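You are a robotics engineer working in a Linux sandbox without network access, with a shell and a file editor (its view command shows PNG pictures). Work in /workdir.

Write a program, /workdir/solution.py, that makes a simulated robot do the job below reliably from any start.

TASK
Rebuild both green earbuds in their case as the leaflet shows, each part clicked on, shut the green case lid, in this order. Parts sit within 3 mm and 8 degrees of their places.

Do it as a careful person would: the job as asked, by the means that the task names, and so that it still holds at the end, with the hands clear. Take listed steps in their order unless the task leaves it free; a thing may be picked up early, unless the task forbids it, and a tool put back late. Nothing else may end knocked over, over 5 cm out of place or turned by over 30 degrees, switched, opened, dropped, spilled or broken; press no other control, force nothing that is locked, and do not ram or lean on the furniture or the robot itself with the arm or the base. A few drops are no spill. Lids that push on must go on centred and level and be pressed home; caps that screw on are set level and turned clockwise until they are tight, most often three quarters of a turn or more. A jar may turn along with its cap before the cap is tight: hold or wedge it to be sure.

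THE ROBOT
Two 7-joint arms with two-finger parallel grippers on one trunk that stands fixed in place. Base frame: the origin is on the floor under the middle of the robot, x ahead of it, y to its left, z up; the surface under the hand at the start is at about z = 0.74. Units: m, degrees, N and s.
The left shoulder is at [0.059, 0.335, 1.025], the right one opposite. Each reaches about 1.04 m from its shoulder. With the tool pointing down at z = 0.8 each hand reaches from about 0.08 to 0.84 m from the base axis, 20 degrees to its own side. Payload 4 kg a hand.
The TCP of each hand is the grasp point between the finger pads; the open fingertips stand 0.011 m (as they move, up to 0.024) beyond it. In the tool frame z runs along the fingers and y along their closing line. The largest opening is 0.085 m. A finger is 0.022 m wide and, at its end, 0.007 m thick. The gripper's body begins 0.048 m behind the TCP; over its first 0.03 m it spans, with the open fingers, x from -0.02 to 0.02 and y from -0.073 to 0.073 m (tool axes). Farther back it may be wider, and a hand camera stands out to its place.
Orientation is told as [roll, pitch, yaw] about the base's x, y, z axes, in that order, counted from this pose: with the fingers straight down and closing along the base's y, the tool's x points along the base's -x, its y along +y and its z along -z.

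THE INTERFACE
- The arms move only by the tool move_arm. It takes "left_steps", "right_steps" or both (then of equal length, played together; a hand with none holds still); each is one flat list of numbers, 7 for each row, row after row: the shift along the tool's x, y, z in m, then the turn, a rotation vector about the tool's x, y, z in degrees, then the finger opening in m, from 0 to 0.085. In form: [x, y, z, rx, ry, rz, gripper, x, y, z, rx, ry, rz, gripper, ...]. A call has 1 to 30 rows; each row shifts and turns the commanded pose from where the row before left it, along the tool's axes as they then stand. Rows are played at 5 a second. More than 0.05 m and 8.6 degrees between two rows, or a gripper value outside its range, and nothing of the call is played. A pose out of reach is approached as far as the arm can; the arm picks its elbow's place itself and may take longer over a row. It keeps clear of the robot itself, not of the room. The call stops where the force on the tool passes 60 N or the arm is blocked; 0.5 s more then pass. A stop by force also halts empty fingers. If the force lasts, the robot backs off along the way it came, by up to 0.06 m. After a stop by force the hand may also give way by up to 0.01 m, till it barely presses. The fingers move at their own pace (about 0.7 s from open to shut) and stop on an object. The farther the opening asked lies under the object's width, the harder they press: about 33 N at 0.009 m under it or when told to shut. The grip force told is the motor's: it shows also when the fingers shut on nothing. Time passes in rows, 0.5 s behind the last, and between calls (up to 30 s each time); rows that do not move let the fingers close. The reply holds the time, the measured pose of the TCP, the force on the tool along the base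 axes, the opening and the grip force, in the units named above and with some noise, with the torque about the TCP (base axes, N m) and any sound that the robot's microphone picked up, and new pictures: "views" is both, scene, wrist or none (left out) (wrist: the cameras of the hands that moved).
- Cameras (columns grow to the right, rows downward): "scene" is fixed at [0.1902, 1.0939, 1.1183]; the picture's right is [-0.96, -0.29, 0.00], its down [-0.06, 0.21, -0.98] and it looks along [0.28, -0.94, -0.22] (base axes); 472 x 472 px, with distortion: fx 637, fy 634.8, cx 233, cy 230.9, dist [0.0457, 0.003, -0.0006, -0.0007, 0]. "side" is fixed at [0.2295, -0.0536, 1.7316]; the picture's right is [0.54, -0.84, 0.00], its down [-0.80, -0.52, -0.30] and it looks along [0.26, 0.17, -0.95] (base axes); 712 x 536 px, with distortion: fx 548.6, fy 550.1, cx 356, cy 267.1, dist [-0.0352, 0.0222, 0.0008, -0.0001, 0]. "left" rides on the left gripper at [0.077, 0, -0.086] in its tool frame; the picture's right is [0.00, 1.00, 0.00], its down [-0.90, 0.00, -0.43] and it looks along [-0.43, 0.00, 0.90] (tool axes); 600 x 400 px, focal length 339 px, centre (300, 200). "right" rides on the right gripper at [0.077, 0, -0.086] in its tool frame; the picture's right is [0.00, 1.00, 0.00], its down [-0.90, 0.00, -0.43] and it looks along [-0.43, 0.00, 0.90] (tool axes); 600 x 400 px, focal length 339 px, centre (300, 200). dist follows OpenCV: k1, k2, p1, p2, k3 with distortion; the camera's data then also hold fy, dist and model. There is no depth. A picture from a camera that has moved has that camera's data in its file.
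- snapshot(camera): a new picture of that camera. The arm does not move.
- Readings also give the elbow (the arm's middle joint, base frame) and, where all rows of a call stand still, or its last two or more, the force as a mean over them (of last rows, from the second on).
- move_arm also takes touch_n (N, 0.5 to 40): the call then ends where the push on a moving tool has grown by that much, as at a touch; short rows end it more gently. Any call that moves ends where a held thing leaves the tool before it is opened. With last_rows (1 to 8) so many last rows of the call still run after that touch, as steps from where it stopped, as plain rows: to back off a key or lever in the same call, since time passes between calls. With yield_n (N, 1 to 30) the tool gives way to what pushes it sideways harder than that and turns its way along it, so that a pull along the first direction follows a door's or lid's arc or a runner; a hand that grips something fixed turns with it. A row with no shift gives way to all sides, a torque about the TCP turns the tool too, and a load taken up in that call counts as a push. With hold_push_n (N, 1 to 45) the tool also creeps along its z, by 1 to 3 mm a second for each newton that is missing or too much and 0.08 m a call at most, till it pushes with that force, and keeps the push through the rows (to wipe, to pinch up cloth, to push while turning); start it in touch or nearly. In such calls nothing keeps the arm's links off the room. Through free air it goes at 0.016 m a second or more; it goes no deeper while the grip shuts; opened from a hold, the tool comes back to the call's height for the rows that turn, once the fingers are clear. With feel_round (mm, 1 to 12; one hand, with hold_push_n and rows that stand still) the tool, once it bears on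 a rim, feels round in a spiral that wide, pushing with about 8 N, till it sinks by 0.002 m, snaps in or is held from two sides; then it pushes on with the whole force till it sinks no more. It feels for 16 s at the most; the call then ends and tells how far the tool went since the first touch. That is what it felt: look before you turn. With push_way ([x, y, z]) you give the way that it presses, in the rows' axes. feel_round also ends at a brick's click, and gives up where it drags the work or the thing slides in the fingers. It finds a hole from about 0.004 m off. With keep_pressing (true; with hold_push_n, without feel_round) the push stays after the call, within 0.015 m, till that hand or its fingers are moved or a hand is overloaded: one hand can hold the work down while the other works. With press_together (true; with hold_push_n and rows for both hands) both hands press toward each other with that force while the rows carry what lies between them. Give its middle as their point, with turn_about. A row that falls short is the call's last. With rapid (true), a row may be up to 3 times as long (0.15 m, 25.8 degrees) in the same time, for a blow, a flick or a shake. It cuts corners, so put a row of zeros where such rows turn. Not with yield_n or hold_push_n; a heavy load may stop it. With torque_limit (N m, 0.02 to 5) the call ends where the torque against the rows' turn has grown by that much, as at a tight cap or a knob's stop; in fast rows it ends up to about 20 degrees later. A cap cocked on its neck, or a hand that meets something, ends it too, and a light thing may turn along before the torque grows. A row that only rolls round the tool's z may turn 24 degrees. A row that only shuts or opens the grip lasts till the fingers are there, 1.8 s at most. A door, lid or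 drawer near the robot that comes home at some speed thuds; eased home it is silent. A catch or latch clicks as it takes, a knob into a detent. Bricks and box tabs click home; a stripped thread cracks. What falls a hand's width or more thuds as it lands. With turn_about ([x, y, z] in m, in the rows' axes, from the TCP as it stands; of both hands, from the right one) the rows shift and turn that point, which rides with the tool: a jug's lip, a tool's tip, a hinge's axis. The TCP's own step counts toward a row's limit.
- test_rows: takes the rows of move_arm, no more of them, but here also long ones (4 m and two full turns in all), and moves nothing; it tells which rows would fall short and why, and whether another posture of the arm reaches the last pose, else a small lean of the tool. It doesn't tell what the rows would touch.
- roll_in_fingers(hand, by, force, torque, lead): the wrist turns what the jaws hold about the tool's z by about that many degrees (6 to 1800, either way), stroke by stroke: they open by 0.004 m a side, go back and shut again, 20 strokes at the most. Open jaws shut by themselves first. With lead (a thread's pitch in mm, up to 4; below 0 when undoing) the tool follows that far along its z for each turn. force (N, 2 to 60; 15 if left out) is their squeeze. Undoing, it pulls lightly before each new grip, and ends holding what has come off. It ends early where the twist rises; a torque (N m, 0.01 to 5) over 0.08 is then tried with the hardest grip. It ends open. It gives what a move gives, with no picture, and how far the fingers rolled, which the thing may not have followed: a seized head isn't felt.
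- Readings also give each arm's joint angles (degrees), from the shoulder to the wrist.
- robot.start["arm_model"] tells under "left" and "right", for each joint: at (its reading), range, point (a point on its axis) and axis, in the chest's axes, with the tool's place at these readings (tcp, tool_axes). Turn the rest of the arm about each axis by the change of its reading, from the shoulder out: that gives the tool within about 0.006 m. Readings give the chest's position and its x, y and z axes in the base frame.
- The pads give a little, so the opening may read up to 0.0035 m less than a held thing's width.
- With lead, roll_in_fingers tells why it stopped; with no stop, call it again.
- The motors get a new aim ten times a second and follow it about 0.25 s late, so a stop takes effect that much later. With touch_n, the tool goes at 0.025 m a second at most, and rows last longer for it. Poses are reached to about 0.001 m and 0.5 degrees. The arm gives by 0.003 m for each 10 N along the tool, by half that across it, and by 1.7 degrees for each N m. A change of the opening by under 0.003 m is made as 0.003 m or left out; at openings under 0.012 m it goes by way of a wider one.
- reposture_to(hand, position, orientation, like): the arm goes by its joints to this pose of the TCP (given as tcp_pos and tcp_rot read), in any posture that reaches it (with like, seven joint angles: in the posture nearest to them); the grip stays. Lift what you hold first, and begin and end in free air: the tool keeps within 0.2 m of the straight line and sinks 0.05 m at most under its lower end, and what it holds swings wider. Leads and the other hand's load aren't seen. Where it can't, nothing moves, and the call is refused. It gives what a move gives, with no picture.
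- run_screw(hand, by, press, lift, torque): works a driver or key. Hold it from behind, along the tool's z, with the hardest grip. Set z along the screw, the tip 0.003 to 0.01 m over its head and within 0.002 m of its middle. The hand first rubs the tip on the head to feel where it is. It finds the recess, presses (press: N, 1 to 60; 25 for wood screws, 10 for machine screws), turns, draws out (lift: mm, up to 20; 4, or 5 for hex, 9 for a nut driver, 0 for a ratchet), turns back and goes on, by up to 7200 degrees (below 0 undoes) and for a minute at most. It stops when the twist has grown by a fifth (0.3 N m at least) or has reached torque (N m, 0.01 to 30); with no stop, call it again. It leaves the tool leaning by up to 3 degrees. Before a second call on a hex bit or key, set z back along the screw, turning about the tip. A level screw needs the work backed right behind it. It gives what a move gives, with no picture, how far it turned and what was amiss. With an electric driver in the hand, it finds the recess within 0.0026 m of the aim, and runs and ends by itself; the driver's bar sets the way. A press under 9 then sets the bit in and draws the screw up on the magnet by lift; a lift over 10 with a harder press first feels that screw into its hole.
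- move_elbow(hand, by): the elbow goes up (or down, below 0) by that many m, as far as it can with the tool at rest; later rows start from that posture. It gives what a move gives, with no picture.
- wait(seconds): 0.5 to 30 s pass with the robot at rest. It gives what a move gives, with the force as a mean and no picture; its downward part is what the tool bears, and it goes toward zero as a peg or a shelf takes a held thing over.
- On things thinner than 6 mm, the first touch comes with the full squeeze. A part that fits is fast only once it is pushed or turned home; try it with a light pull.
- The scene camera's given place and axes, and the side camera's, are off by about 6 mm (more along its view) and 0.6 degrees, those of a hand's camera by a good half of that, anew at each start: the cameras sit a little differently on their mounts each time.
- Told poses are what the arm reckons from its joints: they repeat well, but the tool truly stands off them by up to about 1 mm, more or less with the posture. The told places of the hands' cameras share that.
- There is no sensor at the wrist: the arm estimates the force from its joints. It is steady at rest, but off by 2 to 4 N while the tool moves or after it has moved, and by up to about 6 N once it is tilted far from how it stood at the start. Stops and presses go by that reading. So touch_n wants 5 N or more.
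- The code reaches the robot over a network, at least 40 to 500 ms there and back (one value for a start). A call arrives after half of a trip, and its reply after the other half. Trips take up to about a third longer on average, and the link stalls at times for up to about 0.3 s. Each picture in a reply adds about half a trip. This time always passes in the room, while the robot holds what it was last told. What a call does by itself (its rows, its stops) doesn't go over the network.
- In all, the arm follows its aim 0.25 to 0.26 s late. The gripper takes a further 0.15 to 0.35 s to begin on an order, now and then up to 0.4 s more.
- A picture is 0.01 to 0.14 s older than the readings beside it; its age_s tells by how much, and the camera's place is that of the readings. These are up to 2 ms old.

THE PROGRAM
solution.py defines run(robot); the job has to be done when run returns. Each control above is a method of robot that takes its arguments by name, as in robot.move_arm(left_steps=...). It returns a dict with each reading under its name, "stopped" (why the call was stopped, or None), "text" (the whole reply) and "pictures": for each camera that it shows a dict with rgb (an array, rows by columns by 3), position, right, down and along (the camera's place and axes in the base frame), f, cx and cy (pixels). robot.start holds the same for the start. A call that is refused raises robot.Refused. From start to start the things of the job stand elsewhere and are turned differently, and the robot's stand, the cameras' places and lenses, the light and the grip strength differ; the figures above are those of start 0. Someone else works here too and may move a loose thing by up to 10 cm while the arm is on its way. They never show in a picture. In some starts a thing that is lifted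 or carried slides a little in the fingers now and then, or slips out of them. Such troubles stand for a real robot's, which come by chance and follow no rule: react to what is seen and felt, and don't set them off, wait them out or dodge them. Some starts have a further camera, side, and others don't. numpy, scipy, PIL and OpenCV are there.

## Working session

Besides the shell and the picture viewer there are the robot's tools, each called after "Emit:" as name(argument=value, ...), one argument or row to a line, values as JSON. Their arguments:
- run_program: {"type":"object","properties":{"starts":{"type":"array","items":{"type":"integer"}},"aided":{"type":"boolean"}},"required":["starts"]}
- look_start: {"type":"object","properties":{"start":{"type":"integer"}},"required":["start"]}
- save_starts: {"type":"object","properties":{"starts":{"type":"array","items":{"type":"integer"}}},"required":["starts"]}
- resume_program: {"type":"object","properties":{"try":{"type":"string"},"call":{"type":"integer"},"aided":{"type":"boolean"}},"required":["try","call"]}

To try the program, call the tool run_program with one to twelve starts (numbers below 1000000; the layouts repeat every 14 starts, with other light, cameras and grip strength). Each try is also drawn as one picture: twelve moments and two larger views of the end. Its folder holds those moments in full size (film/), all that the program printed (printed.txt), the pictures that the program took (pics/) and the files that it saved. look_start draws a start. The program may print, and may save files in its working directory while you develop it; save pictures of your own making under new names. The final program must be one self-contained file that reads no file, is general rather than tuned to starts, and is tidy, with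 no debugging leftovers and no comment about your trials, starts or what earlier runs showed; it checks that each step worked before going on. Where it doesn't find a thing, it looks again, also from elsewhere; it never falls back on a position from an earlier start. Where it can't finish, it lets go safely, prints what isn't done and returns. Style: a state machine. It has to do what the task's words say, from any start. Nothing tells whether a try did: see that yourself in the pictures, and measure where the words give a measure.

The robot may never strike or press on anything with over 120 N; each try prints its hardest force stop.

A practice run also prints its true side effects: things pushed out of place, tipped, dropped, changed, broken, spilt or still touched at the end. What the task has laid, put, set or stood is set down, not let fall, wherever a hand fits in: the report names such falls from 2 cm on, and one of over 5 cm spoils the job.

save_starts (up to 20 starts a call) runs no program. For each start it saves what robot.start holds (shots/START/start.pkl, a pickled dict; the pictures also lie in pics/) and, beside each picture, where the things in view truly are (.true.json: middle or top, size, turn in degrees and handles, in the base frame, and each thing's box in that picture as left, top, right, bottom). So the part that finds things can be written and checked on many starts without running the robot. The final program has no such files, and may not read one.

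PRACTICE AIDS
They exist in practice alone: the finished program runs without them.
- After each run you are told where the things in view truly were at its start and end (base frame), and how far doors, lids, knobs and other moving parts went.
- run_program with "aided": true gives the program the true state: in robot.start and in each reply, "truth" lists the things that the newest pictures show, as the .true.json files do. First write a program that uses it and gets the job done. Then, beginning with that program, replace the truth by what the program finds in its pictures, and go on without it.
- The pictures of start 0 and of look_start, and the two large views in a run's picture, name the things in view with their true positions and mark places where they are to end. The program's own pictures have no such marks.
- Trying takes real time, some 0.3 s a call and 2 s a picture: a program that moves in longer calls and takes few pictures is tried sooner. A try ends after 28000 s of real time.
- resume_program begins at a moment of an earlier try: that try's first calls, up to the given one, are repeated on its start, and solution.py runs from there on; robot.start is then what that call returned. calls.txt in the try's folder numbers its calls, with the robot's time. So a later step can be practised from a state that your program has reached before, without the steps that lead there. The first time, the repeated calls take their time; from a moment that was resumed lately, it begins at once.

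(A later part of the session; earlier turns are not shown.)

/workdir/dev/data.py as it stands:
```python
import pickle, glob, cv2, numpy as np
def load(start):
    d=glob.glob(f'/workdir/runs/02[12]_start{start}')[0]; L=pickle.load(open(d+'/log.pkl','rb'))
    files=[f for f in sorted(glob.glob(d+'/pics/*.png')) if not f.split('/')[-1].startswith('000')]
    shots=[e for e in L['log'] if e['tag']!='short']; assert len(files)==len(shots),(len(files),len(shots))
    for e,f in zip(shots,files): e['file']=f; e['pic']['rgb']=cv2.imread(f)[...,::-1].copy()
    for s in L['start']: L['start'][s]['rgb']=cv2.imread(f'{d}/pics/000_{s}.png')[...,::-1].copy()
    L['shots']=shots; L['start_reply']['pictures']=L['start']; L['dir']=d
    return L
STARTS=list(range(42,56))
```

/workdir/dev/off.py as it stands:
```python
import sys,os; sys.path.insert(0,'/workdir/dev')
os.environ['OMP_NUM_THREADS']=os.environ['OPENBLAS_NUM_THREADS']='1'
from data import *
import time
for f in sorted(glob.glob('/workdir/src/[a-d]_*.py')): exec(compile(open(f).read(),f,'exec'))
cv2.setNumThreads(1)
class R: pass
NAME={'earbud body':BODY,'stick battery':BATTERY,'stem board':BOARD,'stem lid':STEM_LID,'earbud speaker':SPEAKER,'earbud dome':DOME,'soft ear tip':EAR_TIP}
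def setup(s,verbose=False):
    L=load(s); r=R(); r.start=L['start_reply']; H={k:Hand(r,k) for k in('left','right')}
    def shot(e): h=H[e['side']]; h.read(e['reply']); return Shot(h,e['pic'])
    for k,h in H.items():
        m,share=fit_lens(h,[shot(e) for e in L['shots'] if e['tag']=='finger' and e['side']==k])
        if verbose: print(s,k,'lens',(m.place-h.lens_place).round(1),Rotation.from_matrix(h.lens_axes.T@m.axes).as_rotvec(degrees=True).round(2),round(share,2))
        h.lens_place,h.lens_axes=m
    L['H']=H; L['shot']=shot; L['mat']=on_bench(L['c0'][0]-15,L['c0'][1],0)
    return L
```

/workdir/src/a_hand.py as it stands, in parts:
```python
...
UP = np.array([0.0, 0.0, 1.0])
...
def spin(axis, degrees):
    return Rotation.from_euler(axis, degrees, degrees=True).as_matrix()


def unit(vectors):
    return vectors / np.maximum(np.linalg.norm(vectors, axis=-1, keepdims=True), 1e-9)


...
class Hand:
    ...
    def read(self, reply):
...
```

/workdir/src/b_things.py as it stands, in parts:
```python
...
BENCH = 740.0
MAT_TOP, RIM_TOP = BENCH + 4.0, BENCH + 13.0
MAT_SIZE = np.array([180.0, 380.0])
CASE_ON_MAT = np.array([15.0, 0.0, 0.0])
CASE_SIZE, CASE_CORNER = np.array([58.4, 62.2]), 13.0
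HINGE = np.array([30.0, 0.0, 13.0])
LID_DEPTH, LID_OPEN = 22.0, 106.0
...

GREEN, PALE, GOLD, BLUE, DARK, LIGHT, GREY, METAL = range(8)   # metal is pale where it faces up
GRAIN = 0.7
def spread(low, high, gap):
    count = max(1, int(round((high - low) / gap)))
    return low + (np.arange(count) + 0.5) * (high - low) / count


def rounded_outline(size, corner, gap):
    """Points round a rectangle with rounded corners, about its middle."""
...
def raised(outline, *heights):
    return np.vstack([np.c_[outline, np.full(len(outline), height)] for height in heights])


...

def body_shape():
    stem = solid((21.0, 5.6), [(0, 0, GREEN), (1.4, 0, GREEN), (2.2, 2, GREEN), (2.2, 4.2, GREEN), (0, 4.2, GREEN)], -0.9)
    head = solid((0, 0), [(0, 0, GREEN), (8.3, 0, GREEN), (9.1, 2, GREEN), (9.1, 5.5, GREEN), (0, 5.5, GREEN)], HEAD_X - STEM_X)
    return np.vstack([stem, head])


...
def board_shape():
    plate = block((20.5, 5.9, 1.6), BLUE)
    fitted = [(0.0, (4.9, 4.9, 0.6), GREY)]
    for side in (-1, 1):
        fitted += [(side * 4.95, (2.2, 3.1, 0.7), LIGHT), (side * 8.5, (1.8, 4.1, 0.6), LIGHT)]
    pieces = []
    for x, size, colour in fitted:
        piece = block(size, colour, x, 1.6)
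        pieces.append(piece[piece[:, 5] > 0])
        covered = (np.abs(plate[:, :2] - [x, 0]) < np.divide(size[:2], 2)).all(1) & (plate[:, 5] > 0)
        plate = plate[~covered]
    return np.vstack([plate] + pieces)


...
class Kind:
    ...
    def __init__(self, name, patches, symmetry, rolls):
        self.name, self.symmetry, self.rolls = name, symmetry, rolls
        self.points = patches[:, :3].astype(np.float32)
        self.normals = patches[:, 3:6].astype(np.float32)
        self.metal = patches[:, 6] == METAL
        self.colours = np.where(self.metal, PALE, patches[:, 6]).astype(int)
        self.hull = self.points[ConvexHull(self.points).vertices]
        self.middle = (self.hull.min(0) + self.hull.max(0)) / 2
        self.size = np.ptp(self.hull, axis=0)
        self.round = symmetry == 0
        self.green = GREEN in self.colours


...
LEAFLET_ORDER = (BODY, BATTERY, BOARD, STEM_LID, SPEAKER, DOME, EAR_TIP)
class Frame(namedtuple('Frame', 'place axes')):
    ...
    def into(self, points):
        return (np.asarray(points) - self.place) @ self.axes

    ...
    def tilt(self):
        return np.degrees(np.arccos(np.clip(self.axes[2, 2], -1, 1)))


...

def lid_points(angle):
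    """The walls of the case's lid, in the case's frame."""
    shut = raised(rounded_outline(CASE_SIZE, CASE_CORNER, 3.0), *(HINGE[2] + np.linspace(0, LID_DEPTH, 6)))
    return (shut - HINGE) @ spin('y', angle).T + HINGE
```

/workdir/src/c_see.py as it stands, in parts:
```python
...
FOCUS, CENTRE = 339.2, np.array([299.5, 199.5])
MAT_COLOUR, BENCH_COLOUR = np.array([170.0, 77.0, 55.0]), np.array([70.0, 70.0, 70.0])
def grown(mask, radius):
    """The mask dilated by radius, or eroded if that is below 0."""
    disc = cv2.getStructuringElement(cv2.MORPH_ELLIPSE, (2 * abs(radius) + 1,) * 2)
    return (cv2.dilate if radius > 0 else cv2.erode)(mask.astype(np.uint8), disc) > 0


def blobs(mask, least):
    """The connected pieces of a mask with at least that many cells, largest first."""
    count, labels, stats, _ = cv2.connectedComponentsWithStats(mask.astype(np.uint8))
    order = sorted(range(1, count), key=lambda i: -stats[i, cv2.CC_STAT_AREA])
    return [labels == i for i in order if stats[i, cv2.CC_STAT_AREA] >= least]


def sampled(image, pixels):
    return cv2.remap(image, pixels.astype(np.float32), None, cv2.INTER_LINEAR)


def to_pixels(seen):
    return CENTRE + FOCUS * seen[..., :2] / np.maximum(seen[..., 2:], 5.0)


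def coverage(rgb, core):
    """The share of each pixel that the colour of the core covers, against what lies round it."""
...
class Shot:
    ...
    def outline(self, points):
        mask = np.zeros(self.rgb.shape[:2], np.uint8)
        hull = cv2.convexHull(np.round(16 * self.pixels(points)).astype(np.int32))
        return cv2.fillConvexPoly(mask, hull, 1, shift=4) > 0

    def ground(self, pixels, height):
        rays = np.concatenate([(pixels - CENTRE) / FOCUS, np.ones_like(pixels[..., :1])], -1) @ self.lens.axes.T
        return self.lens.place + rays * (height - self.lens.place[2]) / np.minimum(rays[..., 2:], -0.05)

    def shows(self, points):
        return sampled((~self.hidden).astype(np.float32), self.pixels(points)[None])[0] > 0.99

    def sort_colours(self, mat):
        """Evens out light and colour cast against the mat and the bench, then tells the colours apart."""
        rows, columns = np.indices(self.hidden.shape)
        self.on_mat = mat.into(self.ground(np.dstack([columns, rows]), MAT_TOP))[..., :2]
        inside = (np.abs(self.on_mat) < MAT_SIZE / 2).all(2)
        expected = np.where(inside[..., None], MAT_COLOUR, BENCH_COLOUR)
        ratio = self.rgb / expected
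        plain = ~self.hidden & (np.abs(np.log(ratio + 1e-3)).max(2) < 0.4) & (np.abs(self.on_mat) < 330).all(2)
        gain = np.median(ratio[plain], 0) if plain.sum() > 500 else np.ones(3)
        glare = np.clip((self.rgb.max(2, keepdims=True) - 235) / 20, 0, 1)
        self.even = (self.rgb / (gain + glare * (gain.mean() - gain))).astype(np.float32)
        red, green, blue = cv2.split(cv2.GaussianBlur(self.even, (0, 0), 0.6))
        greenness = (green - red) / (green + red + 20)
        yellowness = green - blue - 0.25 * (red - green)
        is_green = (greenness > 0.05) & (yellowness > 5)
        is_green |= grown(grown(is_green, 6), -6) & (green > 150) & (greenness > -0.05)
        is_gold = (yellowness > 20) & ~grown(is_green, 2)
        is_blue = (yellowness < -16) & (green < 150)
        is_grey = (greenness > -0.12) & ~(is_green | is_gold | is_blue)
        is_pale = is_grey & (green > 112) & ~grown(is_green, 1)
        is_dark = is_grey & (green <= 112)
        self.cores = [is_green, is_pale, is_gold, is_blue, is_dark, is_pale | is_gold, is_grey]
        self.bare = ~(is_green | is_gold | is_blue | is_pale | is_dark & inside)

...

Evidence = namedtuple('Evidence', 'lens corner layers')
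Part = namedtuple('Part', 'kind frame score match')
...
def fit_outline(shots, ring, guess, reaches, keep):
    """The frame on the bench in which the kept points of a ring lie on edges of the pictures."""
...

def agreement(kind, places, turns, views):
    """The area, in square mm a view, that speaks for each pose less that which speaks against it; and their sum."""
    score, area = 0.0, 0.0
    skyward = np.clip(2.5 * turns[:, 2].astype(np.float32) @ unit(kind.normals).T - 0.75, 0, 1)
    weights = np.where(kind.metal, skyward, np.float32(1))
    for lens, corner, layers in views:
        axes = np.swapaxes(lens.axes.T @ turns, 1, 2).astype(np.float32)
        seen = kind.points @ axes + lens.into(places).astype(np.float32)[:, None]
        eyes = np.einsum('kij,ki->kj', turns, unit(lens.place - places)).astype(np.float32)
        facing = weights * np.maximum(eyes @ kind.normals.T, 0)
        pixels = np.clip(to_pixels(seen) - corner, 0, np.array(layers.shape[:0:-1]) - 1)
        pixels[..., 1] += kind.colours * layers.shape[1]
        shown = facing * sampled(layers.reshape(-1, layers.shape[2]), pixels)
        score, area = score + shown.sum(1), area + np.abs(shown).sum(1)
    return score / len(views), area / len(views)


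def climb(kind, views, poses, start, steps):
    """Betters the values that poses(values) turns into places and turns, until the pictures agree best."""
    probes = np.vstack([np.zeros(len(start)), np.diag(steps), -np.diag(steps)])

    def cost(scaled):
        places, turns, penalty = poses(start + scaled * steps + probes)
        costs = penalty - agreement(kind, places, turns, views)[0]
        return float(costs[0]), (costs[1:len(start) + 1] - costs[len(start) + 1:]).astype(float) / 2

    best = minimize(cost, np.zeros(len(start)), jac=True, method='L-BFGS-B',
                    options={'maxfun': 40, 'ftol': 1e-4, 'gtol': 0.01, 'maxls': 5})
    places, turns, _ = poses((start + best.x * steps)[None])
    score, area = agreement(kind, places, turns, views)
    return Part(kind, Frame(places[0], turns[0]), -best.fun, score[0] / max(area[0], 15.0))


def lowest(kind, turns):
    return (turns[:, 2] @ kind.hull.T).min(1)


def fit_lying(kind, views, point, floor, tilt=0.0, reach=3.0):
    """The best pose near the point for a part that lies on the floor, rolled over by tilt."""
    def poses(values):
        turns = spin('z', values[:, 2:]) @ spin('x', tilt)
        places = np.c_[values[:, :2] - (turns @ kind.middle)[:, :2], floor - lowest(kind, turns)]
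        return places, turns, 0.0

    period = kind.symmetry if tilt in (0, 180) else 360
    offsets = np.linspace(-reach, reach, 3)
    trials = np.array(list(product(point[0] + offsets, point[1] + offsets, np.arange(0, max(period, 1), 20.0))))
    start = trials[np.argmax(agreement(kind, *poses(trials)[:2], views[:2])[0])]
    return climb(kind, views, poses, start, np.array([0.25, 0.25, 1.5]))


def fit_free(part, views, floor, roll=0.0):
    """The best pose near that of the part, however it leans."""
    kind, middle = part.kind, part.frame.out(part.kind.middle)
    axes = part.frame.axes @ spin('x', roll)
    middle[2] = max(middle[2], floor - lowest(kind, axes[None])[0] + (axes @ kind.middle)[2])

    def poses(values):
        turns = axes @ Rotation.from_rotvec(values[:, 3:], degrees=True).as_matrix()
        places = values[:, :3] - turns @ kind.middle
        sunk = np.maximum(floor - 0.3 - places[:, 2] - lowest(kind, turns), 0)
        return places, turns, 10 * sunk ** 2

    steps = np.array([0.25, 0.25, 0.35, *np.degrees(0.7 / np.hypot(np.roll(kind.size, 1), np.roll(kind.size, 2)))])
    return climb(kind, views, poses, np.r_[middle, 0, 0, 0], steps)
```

View /workdir/v/a.png

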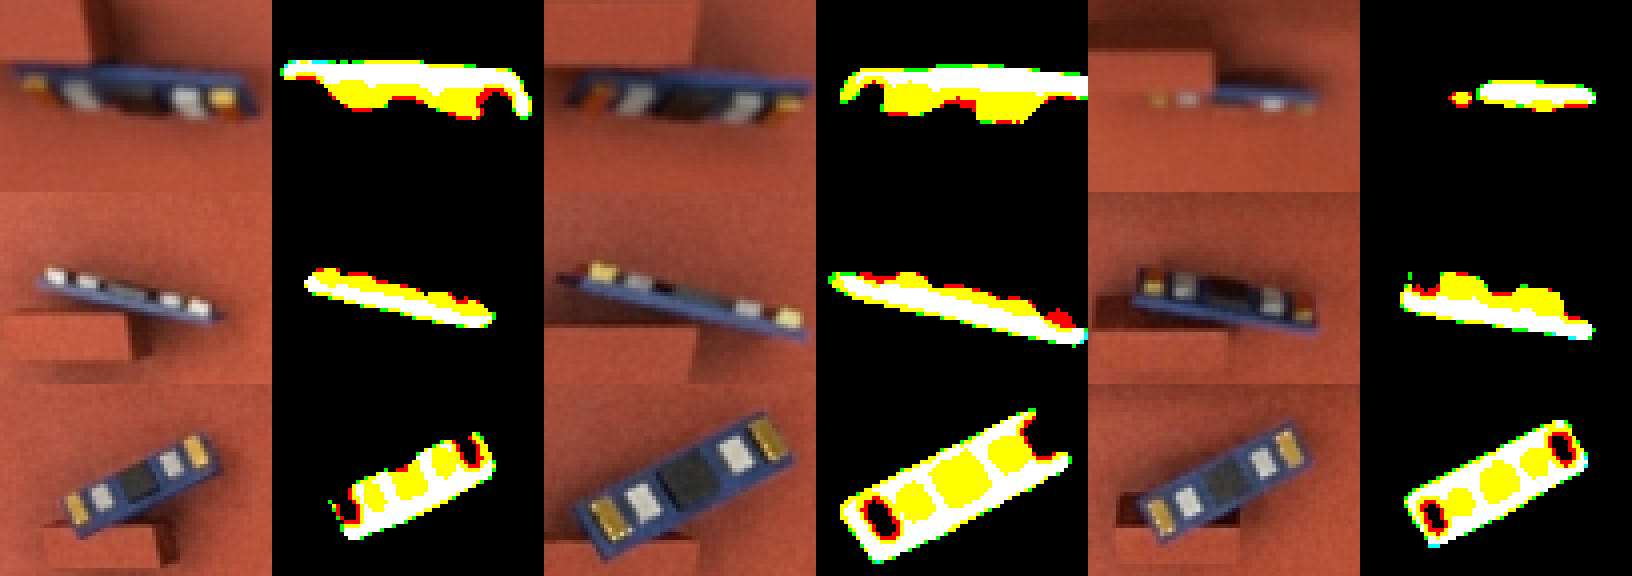

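```bash
cd /workdir; python3 - <<'E'
import re
p='src/b_things.py'; s=open(p).read()
s=s.replace("GREEN, PALE, GOLD, BLUE, DARK, LIGHT, GREY, METAL = range(8)   # metal is pale where it faces up",
"GREEN, GOLD, BLUE, PALE, DARK, LIGHT, GREY = range(7)\nSTEEL, FOIL = 7, 8          # these look pale and light only where they face up")
s=s.replace("""        self.metal = patches[:, 6] == METAL
        self.colours = np.where(self.metal, PALE, patches[:, 6]).astype(int)
""","""        colours = patches[:, 6].astype(int)
        self.metal = colours >= STEEL
        self.colours = np.select([colours == STEEL, colours == FOIL], [PALE, LIGHT], colours)
""").replace('METAL','STEEL').replace("(side * 8.5, (1.8, 4.1, 0.6), LIGHT)","(side * 8.5, (1.8, 4.1, 0.6), FOIL)")
s=s.replace("def body_shape():",'''def plate(size, x, y, height):
    """Points all over a level rectangle."""
    return raised(np.array(list(product(*[spread(-s / 2, s / 2, GRAIN) for s in size]))) + [x, y], height)


def fixture_points():
    """The tops of the two nests, the six rests and the case's bed, in the mat's frame."""
    nest = np.vstack([rounded_outline(np.array(size) + wall, corner, 0.5) + [x, 0] for wall in (-0.7, 0.7)
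                      for size, corner, x in (((21.0, 21.0), 10.0, 0.0), ((26.6, 11.8), 0.1, 22.1))])
    nest = nest[(np.abs(nest[:, 0] - 10) > 3) | (np.abs(nest[:, 1]) > 5)]
    tops = [plate((68, 70), *CASE_ON_MAT[:2], 9.0)]
    for side in (-1, 1):
        tops += [raised(nest + [0, side * 66], 7.0)] + [plate((5.8, 15), x, side * 112, 11.0) for x in (-57.5, -18.5, 19.3)]
    return np.vstack(tops)


MAT_RING = raised(rounded_outline(MAT_SIZE, 1.0, 6.0), MAT_TOP - BENCH)
CASE_RING = raised(rounded_outline(CASE_SIZE, CASE_CORNER, 1.5), RIM_TOP - BENCH)
PRINTS = [plate((12, 60), -77, 0, 4.0)] + [plate((6, 6), x, y, 4.5) for x in (-79.5, 79.5) for y in (-180, 180)]


def body_shape():''')
s=s[:s.index("def lid_points")]+'''def open_lid_points():
    """The walls of the open lid, in the case's frame."""
    shut = raised(rounded_outline(CASE_SIZE, CASE_CORNER, 1.0), *(HINGE[2] + np.arange(LID_DEPTH + 1)))
    return (shut - HINGE) @ spin('y', LID_OPEN).T + HINGE


LID = open_lid_points()
'''
open(p,'w').write(s)

p='src/c_see.py'; s=open(p).read()
a=s.index("    def sort_colours"); b=s.index("Evidence = namedtuple")
s=s[:a]+'''    def sort_colours(self, bench):
        """Evens out light and colour cast against the mat and the bench, then tells the colours apart."""
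        rows, columns = np.indices(self.hidden.shape)
        off_mat = (np.abs(bench.mat.into(self.ground(np.dstack([columns, rows]), MAT_TOP))[..., :2]) - MAT_SIZE / 2).max(2)
        ratio = self.rgb / np.where(off_mat[..., None] < 0, MAT_COLOUR, BENCH_COLOUR)
        plain = ~self.hidden & (np.abs(np.log(ratio + 1e-3)).max(2) < 0.4) & (off_mat < 200)
        gain = np.median(ratio[plain], 0) if plain.sum() > 500 else np.ones(3)
        glare = np.clip((self.rgb.max(2, keepdims=True) - 235) / 20, 0, 1)
        self.even = (self.rgb / (gain + glare * (gain.mean() - gain))).astype(np.float32)
        red, green, blue = cv2.split(cv2.GaussianBlur(self.even, (0, 0), 0.6))
        greenness = (green - red) / (green + red + 20)
        yellowness = green - blue - 0.25 * (red - green)
        is_green = (greenness > 0.05) & (yellowness > 5)
        is_green |= grown(grown(is_green, 6), -6) & (green > 150) & (greenness > -0.05)
        is_gold = (yellowness > 20) & ~grown(is_green, 2)
        is_blue = (yellowness < -16) & (green < 150)
        coloured = is_green | is_gold | is_blue
        is_grey = (greenness > -0.12) & ~coloured
        is_pale = is_grey & (green > 112) & ~grown(is_green, 1)
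        is_dark = is_grey & (green <= 112)
        is_blue |= (green < 70) & (blue > 0.6 * red + 4) & (off_mat < -2)
        self.cores = [is_green, is_gold, is_blue, is_pale, is_dark, is_gold | is_grey & (green > 80), is_grey]

        lid = grown(self.outline(bench.case.out(LID)), 2)
        case = grown(self.outline(bench.case.out(np.vstack([CASE_RING, CASE_RING - 6 * UP]))), 2)
        prints = grown(sum(self.outline(bench.mat.out(points)) for points in PRINTS), 2) & ~coloured
        self.blind = [self.hidden | lid | unsure for unsure in (case, False, False, prints, prints, prints, prints)]
        floor = np.where(is_grey | coloured | is_blue, is_dark & (off_mat > -3), off_mat < 5)
        self.things = ~(floor | self.hidden | lid | case | prints)
        return self

    def evidence(self, point):
        """For each colour, from -1 to 1, how well the pixels round the point show it; 0 where they cannot tell."""
        half = int(FOCUS * 48 / np.linalg.norm(point - self.lens.place))
        corner = np.clip(self.pixels(point) - half, 0, np.array(self.hidden.shape[::-1]) - 8).astype(int)
        window = np.s_[corner[1]:corner[1] + 2 * half, corner[0]:corner[0] + 2 * half]
        layers = [(2 * coverage(self.even[window], core[window]) - 1) * ~blind[window]
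                  for core, blind in zip(self.cores, self.blind)]
        layers = [cv2.GaussianBlur(layer.astype(np.float32), (0, 0), 0.7) for layer in layers]
        return Evidence(self.lens, corner - 1, np.pad(layers, ((0, 0), (1, 1), (1, 1))))

    def sort_things(self):
        """Splits what is not floor into blobs that may be parts, large things, and scraps of either at an edge."""
        edge = grown(np.pad(self.hidden[1:-1, 1:-1], 1, constant_values=True), 2)
        small, large, cut = [], np.zeros_like(edge), np.zeros_like(edge)
        for blob in blobs(grown(grown(self.things, 1), -1), 20):
            if np.ptp(self.ground(np.argwhere(blob)[:, ::-1], MAT_TOP), axis=0).max() > 85:
                large |= blob
            elif (blob & edge).any():
                cut |= blob
            else:
                small.append(blob)
        return small, large, cut


'''+s[b:]
s=s.replace('def agreement(kind, places, turns, views):','def agreement(kind, places, turns, views, skip=1):')
a=s.index("    score, area = 0.0, 0.0"); b=s.index("def climb")
s=s[:a]+'''    score, area = 0.0, 0.0
    points, normals = kind.points[::skip], skip * kind.normals[::skip]
    skyward = np.clip(2.5 * turns[:, 2].astype(np.float32) @ unit(normals).T - 0.75, 0, 1)
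    weights = np.where(kind.metal[::skip], skyward, np.float32(1))
    for lens, corner, layers in views:
        axes = np.swapaxes(lens.axes.T @ turns, 1, 2).astype(np.float32)
        seen = points @ axes + lens.into(places).astype(np.float32)[:, None]
        eyes = np.einsum('kij,ki->kj', turns, unit(lens.place - places)).astype(np.float32)
        facing = weights * np.maximum(eyes @ normals.T, 0)
        pixels = np.clip(to_pixels(seen) - corner, 0, np.array(layers.shape[:0:-1]) - 1)
        pixels[..., 1] += kind.colours[::skip] * layers.shape[1]
        shown = facing * sampled(layers.reshape(-1, layers.shape[2]), pixels)
        score, area = score + shown.sum(1), area + np.abs(shown).sum(1)
    return score / len(views), area / len(views)


'''+s[b:]
a=s.index("def fit_lying"); b=s.index("def fit_free")
s=s[:a]+'''def fit_lying(kind, views, middles, floor, tilt=0.0):
    """The best pose, starting from these middles, for a part that lies on the floor, rolled over by tilt."""
    def poses(values):
        turns = spin('z', values[:, 2:]) @ spin('x', tilt)
        places = np.c_[values[:, :2] - (turns @ kind.middle)[:, :2], floor - lowest(kind, turns)]
        return places, turns, 0.0

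    period = kind.symmetry if tilt in (0, 180) else 360
    trials = np.array([(*middle[:2], yaw) for middle in middles for yaw in np.arange(0, max(period, 1), 20.0)])
    start = trials[np.argmax(agreement(kind, *poses(trials)[:2], views[:2], skip=7)[0])]
    return climb(kind, views, poses, start, np.array([0.25, 0.25, 1.5]))


'''+s[b:]
s+='''

def likelihood(part):
    """The score, less a little for a part that is not the right way up."""
    return part.score - 0.06 * abs(part.score) * (part.frame.tilt > 45)


def middle_of(part):
    return part.frame.out(part.kind.middle)


def around(point, reach):
    return point + np.array(list(product((-reach, 0, reach), (-reach, 0, reach), (0,))))


def identify(shot, blob, shots, bench):
    """The part that explains a blob best, in the pictures that show its place."""
    seen = shot.ground(np.argwhere(blob)[:, ::-1], MAT_TOP + 1)
    point = seen.mean(0)
    near = sorted(shots, key=lambda other: (other is not shot, np.linalg.norm(other.lens.place - point)))
    views = [other.evidence(point) for other in near if other.shows(point[None])[0]][:3]
    middles = 3.0 * np.unique(np.round(seen[:, :2] / 3.0), axis=0)
    greenness = shot.cores[GREEN][blob].mean()
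    return max((fit_lying(kind, views, middles, bench.floor(point), roll) for kind in LEAFLET_ORDER for roll in kind.rolls
                if (greenness > 0.15 if kind.green else greenness < 0.7)), key=likelihood)


def find_parts(shots, bench):
    """All loose parts that the pictures show, the surest first."""
    spots = [(shot, blob, shot.ground(np.argwhere(blob).mean(0)[::-1], MAT_TOP))
             for shot in shots for blob in shot.sort_things()[0]]
    parts = []
    for shot, blob, point in sorted(spots, key=lambda spot: np.linalg.norm(spot[0].lens.place - spot[2])):
        pixel_area = (np.linalg.norm(shot.lens.place - point) / FOCUS) ** 2
        while bench.clutter.under(point, 0) < BENCH + 20:
            explained = sum((shot.outline(part.frame.out(part.kind.hull)) for part in parts), np.zeros(blob.shape))
            rest = blobs(blob & ~grown(explained, 3), 25 / pixel_area)
            part = rest and identify(shot, rest[0], shots, bench)
            if not part or part.score < 8 or any(np.linalg.norm(middle_of(part) - middle_of(other)) < 5 for other in parts):
                break
            parts.append(part)
    return sorted(parts, key=lambda part: -part.match)


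def examine(part, shots, bench):
    """The part as close pictures show it, and whether it lies by itself on an even floor."""
    point = middle_of(part)
    views, floor = [shot.evidence(point) for shot in shots], bench.floor(point)
    fits = [fit_lying(kind, views, around(point, 2.5), floor, roll)
            for kind in LEAFLET_ORDER if kind.green == part.kind.green for roll in kind.rolls]
    lying = max(fits, key=likelihood)
    fits = [fit for fit in fits if fit.kind is lying.kind]
    even = np.all(np.abs(bench.relief(without=part).under(lying.frame.out(lying.kind.points), 1) - floor) < 0.1)
    if even and lying.frame.tilt < 1 and lying.match > 0.45:
        return lying, True
    floor = min(bench.floor(corner) for corner in lying.frame.out(lying.kind.hull))
    free = max([fit_free(fit, views, floor) for fit in fits] + [fit_free(fits[0], views, floor, roll) for roll in (-45, 45)],
               key=likelihood)
    if even and lying.score > free.score - 0.1 * abs(free.score) and not (lying.kind.round and lying.frame.tilt > 1):
        return lying, lying.frame.tilt < 1
    return free, False


class Relief:
    """Heights over a grid of square millimetres."""
    SHAPE = (850, 1150)

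    def __init__(self, corner, heights):
        self.corner, self.widened = corner, {0: heights.astype(np.float32)}

    def cells(self, points):
        cells = (points[..., :2] - self.corner).astype(int)
        return np.clip(cells[..., 0], 0, self.SHAPE[0] - 1), np.clip(cells[..., 1], 0, self.SHAPE[1] - 1)

    def plus(self, *clouds):
        heights = self.widened[0].copy()
        for points in clouds:
            np.maximum.at(heights, self.cells(points), points[:, 2].astype(np.float32))
        return Relief(self.corner, heights)

    def under(self, points, margin):
        """The greatest height within the margin round each point."""
        if margin not in self.widened:
            disc = np.hypot(*np.mgrid[-margin:margin + 1, -margin:margin + 1]) < margin + 0.5
            self.widened[margin] = cv2.dilate(self.widened[0], disc.astype(np.uint8))
        return self.widened[margin][self.cells(points)]


class Bench:
    """What is known of the mat, the case, the parts and whatever else is in the way."""

    def __init__(self, mat):
        self.mat, self.case = mat, Frame(mat.out(CASE_ON_MAT), mat.axes)
        self.clutter = Relief(mat.place[:2] - (420, 650), np.full(Relief.SHAPE, BENCH))
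        self.loose, self.built = [], []
        self.mat_points = np.vstack([plate(MAT_SIZE, 0, 0, MAT_TOP - BENCH), fixture_points()])
        self.case_points = np.vstack([plate(CASE_SIZE, 0, 0, RIM_TOP - BENCH), LID])

    def floor(self, point):
        return MAT_TOP if np.all(np.abs(self.mat.into(point)[:2]) < MAT_SIZE / 2) else BENCH

    def relief(self, without=None):
        parts = [part.frame.out(part.kind.points) for part in self.loose + self.built if part is not without]
        return self.clutter.plus(self.mat.out(self.mat_points), self.case.out(self.case_points), *parts)

    def map_clutter(self, shots):
        """Takes all that is not seen to be open floor for a mound, as steep as anything here may be."""
        places = np.dstack([*(np.indices(Relief.SHAPE) + self.clutter.corner[:, None, None]), np.full(Relief.SHAPE, BENCH)])
        nearest, free = np.full(Relief.SHAPE, np.inf), np.zeros(Relief.SHAPE, bool)
        for shot in shots:
            _, large, cut = shot.sort_things()
            known, taken = cv2.split(sampled(np.dstack([~(shot.hidden | cut), large]).astype(np.float32), shot.pixels(places)))
            distance = np.where(known > 0.99, np.linalg.norm(places - shot.lens.place, axis=2), np.inf)
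            free = np.where(distance < nearest, taken < 0.5, free)
            nearest = np.minimum(nearest, distance)
        free = blobs(grown(grown(free, -5), 5), 0)[0]
        depth = cv2.distanceTransform((~free).astype(np.uint8), cv2.DIST_L2, 5)
        self.clutter = Relief(self.clutter.corner, BENCH + ~free * np.minimum(8 + 2.5 * depth, 170))
'''
open(p,'w').write(s)
E
cd dev; cat > t11.py <<'E'
from off import *
import pickle
def job(s):
    L=setup(s); t0=time.time(); S=[L['shot'](e) for e in L['shots'] if e['tag']=='survey']
    mat=fit_outline(S[:3],MAT_RING,L['mat'],(4,2,2),np.ones(len(MAT_RING),bool))[0]; B=Bench(mat)
    for q in S: q.sort_colours(B)
    t1=time.time(); B.map_clutter(S); t2=time.time(); B.loose=find_parts(S,B); t3=time.time()
    T={}
    for e in L['shots']:
        if e['tag']=='survey':
            for t in e['reply']['truth']:
                if t['name'] in NAME: T[(t['name'],tuple(t['centre']))]=t
    out=f'{s} {t1-t0:.1f} {t2-t1:.1f} {t3-t2:.1f} n={len(B.loose)}/{len(T)}'; used=set()
    for t in T.values():
        p=1000*np.array(t['centre']); d=[np.linalg.norm((middle_of(f)-p)[:2]) for f in B.loose]; i=int(np.argmin(d)); f=B.loose[i]
        if d[i]<8: used.add(i)
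        if d[i]>2.5 or f.kind is not NAME[t['name']] or f.match<0.4: out+=f"\n    {t['name']} {(p-L['c0']).round()} T{t['tilt']} -> {f.kind.name} d{d[i]:.1f} s{f.score:.0f} m{f.match:.2f} t{f.frame.tilt:.0f}"
    for i,f in enumerate(B.loose):
        if i not in used: out+=f"\n    extra {f.kind.name} {(middle_of(f)-L['c0']).round()} s{f.score:.0f} m{f.match:.2f}"
    h=B.relief().widened[0]-BENCH; im=cv2.applyColorMap((np.sqrt(h/170)*255).astype('u1'),cv2.COLORMAP_TURBO)[90:700,50:1050]
    looks=[]
    for t in L['parts']:
        es=[e for e in L['shots'] if e['tag']=='look' and e['part']==t]; p=1000*np.array(t['centre'])
        if len(es)<2 or not any(any(u['name']==t['name'] and u['centre']==t['centre'] for u in e['reply']['truth']) for e in es[-2:]): continue
        f=min(B.loose,key=lambda f:np.linalg.norm(middle_of(f)-p))
        if np.linalg.norm(middle_of(f)-p)>8: continue
        g,flat=examine(f,[L['shot'](e).sort_colours(B) for e in es],B); d=middle_of(g)-p
        if t['tilt']>0 or not flat or g.kind is not NAME[t['name']] or g.match<0.45: out+=f"\n   look {t['name']} {(p-L['c0']).round()} T{t['tilt']} -> {'' if g.kind is NAME[t['name']] else g.kind.name} {flat} t{g.frame.tilt:.0f} {d.round(1)} s{g.score:.0f} m{g.match:.2f}"
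        looks.append((t,g.kind.name,tuple(g.frame),g.score,g.match,flat))
    pickle.dump(dict(mat=tuple(mat),clutter=B.clutter.widened[0],loose=[(f.kind.name,tuple(f.frame)) for f in B.loose],looks=looks),open(f'/tmp/bench{s}.pkl','wb'))
    return out,cv2.resize(im,None,fx=0.5,fy=0.5,interpolation=cv2.INTER_AREA)
if __name__=='__main__':
    from multiprocessing import Pool
    R=Pool(2).map(job,[int(a) for a in sys.argv[1:]] or STARTS)
    for o,_ in R: print(o)
    ims=[i for _,i in R]
    while len(ims)%3: ims.append(ims[0]*0)
    cv2.imwrite('../v/a.png',np.vstack([np.hstack(ims[i:i+3]) for i in range(0,len(ims),3)]))
E
time python3 t11.py
```

```text
42 0.7 0.8 4.7 n=13/14
    stem board [-66. 122.   7.] T54 -> stick battery d66.1 s62 m0.83 t0
   look soft ear tip [  17. -392.    5.] T123 ->  False t24 [-1.8  0.   1.3] s78 m0.85
   look stem board [-21. -82.   7.] T9 ->  False t10 [0.3 0.3 0.3] s64 m0.81
43 0.6 0.8 4.8 n=15/14
    stem board [ 12. 103.   5.] T0 -> stem board d0.3 s15 m0.23 t0
    stem board [  8. -71.   8.] T14 -> stem board d1.1 s10 m0.16 t0
    extra stem board [ 114. -547.    1.] s110 m1.00
   look stem board [ 12. 103.   5.] T0 ->  False t6 [-0.2  0.4  0.5] s47 m0.59
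   look stem board [  8. -71.   8.] T14 ->  False t16 [-0.1  0.7  0.1] s58 m0.77
   look earbud dome [ 81. 110.   9.] T18 ->  False t16 [-0.   1.1 -0.7] s139 m0.96
44 0.7 0.8 5.2 n=16/14
    stem board [-42. 156.   5.] T0 -> stem board d0.4 s17 m0.34 t0
    stem board [-27. -59.   6.] T32 -> stem board d1.4 s25 m0.38 t180
    extra speaker [-279. -147.    3.] s9 m0.11
    extra speaker [-278. -140.    3.] s8 m0.10
   look earbud body [81. 68.  5.] T10 ->  False t14 [ 0.1 -0.1  1.3] s425 m0.98
   look stick battery [-27.  59.   6.] T0 ->  False t6 [-0.4 -0.3  0. ] s80 m0.91
   look stem board [-27. -59.   6.] T32 ->  False t37 [ 0.8 -0.3  1. ] s64 m0.87
45 0.6 0.8 4.1 n=14/14
    stem board [ -24. -113.    5.] T0 -> stem board d0.1 s25 m0.39 t0
   look stick battery [-52. 152.   6.] T0 ->  False t15 [-0.3  0.3  0.4] s22 m0.25
   look stem board [-24.  85.   6.] T22 ->  False t22 [-0.5 -0.3  1.2] s73 m0.90
   look stem lid [ 1. 77.  9.] T9 ->  False t6 [ 0.4 -0.3 -0.3] s143 m1.00
   look earbud dome [102. -15.   7.] T0 -> stem lid True t0 [-1.7 -0.3 -4. ] s4 m0.30
   look stem board [ -24. -113.    5.] T0 ->  False t4 [0.1 0.1 1.2] s54 m0.71
46 0.6 0.9 4.1 n=14/14
    stem board [ -39. -104.    7.] T90 -> stem board d2.6 s18 m0.44 t90
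   look earbud body [-101. -172.    6.] T0 ->  False t0 [-0.   0.   1.1] s447 m0.96
   look soft ear tip [-103.  -26.    8.] T0 ->  False t1 [ 0.4 -0.2 -0. ] s83 m1.00
   look stick battery [-19. -62.   8.] T11 ->  False t11 [ 0.7  0.1 -0.4] s75 m0.90
   look stem board [ -39. -104.    7.] T90 ->  False t95 [0.8 0.  0.8] s14 m0.46
   look earbud dome [-88. -65.  11.] T0 ->  True t0 [ 0.9 -0.7 -0.8] s55 m0.23
47 0.6 0.8 6.3 n=18/14
    earbud dome [-109.  142.   10.] T23 -> dome d2.6 s146 m0.78 t0
    stick battery [-77. -10.   6.] T0 -> speaker d1.5 s16 m0.23 t180
    stem board [  3. -69.   8.] T0 -> stem board d1.4 s21 m0.32 t0
    extra ear tip [  95. -622.    5.] s42 m0.90
    extra ear tip [  99. -600.    5.] s33 m0.67
    extra speaker [-276.   21.    3.] s11 m0.13
    extra speaker [-277.   32.    3.] s8 m0.10
   look earbud body [ 70. 184.   7.] T0 ->  False t2 [ 0.2 -0.   0.5] s454 m0.98
   look stem board [ 7. 74.  7.] T12 ->  False t14 [0.2 0.6 0.7] s66 m0.85
   look earbud dome [-109.  142.   10.] T23 ->  False t22 [ 0.5  0.6 -0.3] s226 m0.98
   look stem board [  3. -69.   8.] T0 ->  False t0 [-0.2 -1.1 -0.1] s62 m0.79
48 0.6 0.9 5.3 n=14/14
   look stick battery [ -79. -117.    7.] T90 ->  False t99 [-0.3 -0.4  0.3] s45 m0.91
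   look stem board [-10. -62.   7.] T10 ->  False t9 [ 0.2 -0.8  0.4] s62 m0.84
49 0.6 0.8 4.8 n=14/14
    stem board [-27.  59.   6.] T32 -> stem board d0.2 s20 m0.30 t0
   look stick battery [32. 66.  6.] T180 ->  False t180 [-0.2  0.2  0. ] s77 m0.84
   look stem board [-27.  59.   6.] T32 ->  False t34 [0.6 0.2 0.3] s63 m0.87
50 0.6 0.8 3.7 n=14/14
    stem board [-39.  59.   5.] T0 -> stem board d0.4 s17 m0.30 t0
    soft ear tip [-66. 125.   8.] T0 -> speaker d1.1 s62 m0.94 t180
   look stem lid [-4. 82.  8.] T7 ->  False t5 [-0.2 -1.2  0.9] s203 m0.99
   look stem board [-21. -76.   7.] T14 ->  False t13 [-0.1 -0.7  1.1] s69 m0.91
   look soft ear tip [-66. 125.   8.] T0 ->  False t2 [ 0.1 -0.3  0.4] s87 m0.93
51 0.6 0.8 5.8 n=16/14
    stem board [-79.  -8.   5.] T0 -> stem board d0.5 s17 m0.26 t0
    stem board [ -8. -73.   7.] T15 -> stem board d0.1 s10 m0.16 t0
    extra speaker [-280. -171.    3.] s11 m0.14
    extra speaker [-267. -187.    3.] s10 m0.13
   look earbud body [ 59. 102.   6.] T0 ->  False t18 [ 0.5 -0.3  2.2] s418 m0.97
   look stick battery [-24.  69.   9.] T0 ->  False t8 [ 1.  -0.  -0.2] s83 m0.94
   look earbud speaker [28. 57.  7.] T0 ->  False t3 [ 0.7 -0.4  0.5] s65 m0.87
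   look earbud dome [-102.   38.   11.] T0 ->  False t0 [ 0.5 -0.1 -0.4] s226 m0.98
   look stick battery [ -78. -118.    7.] T90 ->  False t90 [-0.3  0.2 -0.1] s50 m0.94
   look stem board [ -8. -73.   7.] T15 ->  False t14 [0.3 0.3 1.4] s68 m0.89
52 0.6 0.8 3.7 n=14/14
    stem board [-59. 130.   5.] T0 -> stem board d1.2 s10 m0.18 t0
    stem board [-22. -81.   7.] T9 -> stem board d0.3 s26 m0.40 t0
   look earbud body [-83. 203.   5.] T7 ->  False t7 [-0.   0.2 -0.3] s463 m0.99
   look stem lid [ -5. 106.   7.] T0 ->  False t0 [-0.9 -0.1 -0.3] s197 m0.99
   look stem board [-22. -81.   7.] T9 ->  False t10 [0.4 0.3 0.1] s58 m0.72
   look stem lid [  -2. -149.    7.] T0 ->  False t55 [0.6 0.2 1.9] s74 m0.42
   look earbud dome [-70. -95.  11.] T0 ->  False t1 [ 0.3 -0.4 -0.5] s192 m0.92
53 0.6 0.7 3.9 n=14/14
    stem board [ -30. -128.    9.] T21 -> stem board d0.8 s14 m0.22 t0
   look earbud body [-113.  155.    5.] T9 ->  False t7 [ 0.3 -0.5  0.6] s471 m0.99
   look stem lid [12. 64.  9.] T0 ->  False t1 [0.3 0.3 0.4] s203 m0.99
   look earbud dome [-110. -129.    9.] T20 ->  False t20 [0.1 0.5 0.2] s227 m0.99
   look stem board [ -30. -128.    9.] T21 ->  False t22 [-0.2  0.4 -0.1] s61 m0.86
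54 0.6 0.8 4.8 n=15/14
    stem board [-73.  26.   5.] T0 -> stem board d0.5 s21 m0.37 t0
    extra ear tip [  85. -524.    4.] s60 m0.65
   look earbud body [  63. -104.    6.] T0 ->  False t17 [ 0.2 -0.6  2. ] s422 m0.98
   look stick battery [ -9. -72.   8.] T17 ->  False t15 [ 0.2 -0.6 -0.2] s78 m0.91
   look stem board [ 18. -82.   6.] T8 ->  False t9 [ 0.4 -0.5  0.7] s65 m0.85
55 0.6 0.8 4.7 n=14/15
    stem board [ -42. -106.    9.] T34 -> stem board d2.5 s19 m0.52 t90
    stem board [-29. 122.   5.] T0 -> speaker d34.4 s23 m0.41 t0
   look earbud body [68. 35.  6.] T0 ->  False t14 [ 1.1  0.1 -0.3] s117 m0.99
   look stem lid [ 16. 124.   7.] T0 ->  False t2 [0.5 0.4 0.4] s156 m0.92
   look stem board [ -42. -106.    9.] T34 ->  False t40 [0.1 0.2 0.1] s67 m0.89
real	1m51.300s
user	3m10.567s
sys	0m2.928s
```

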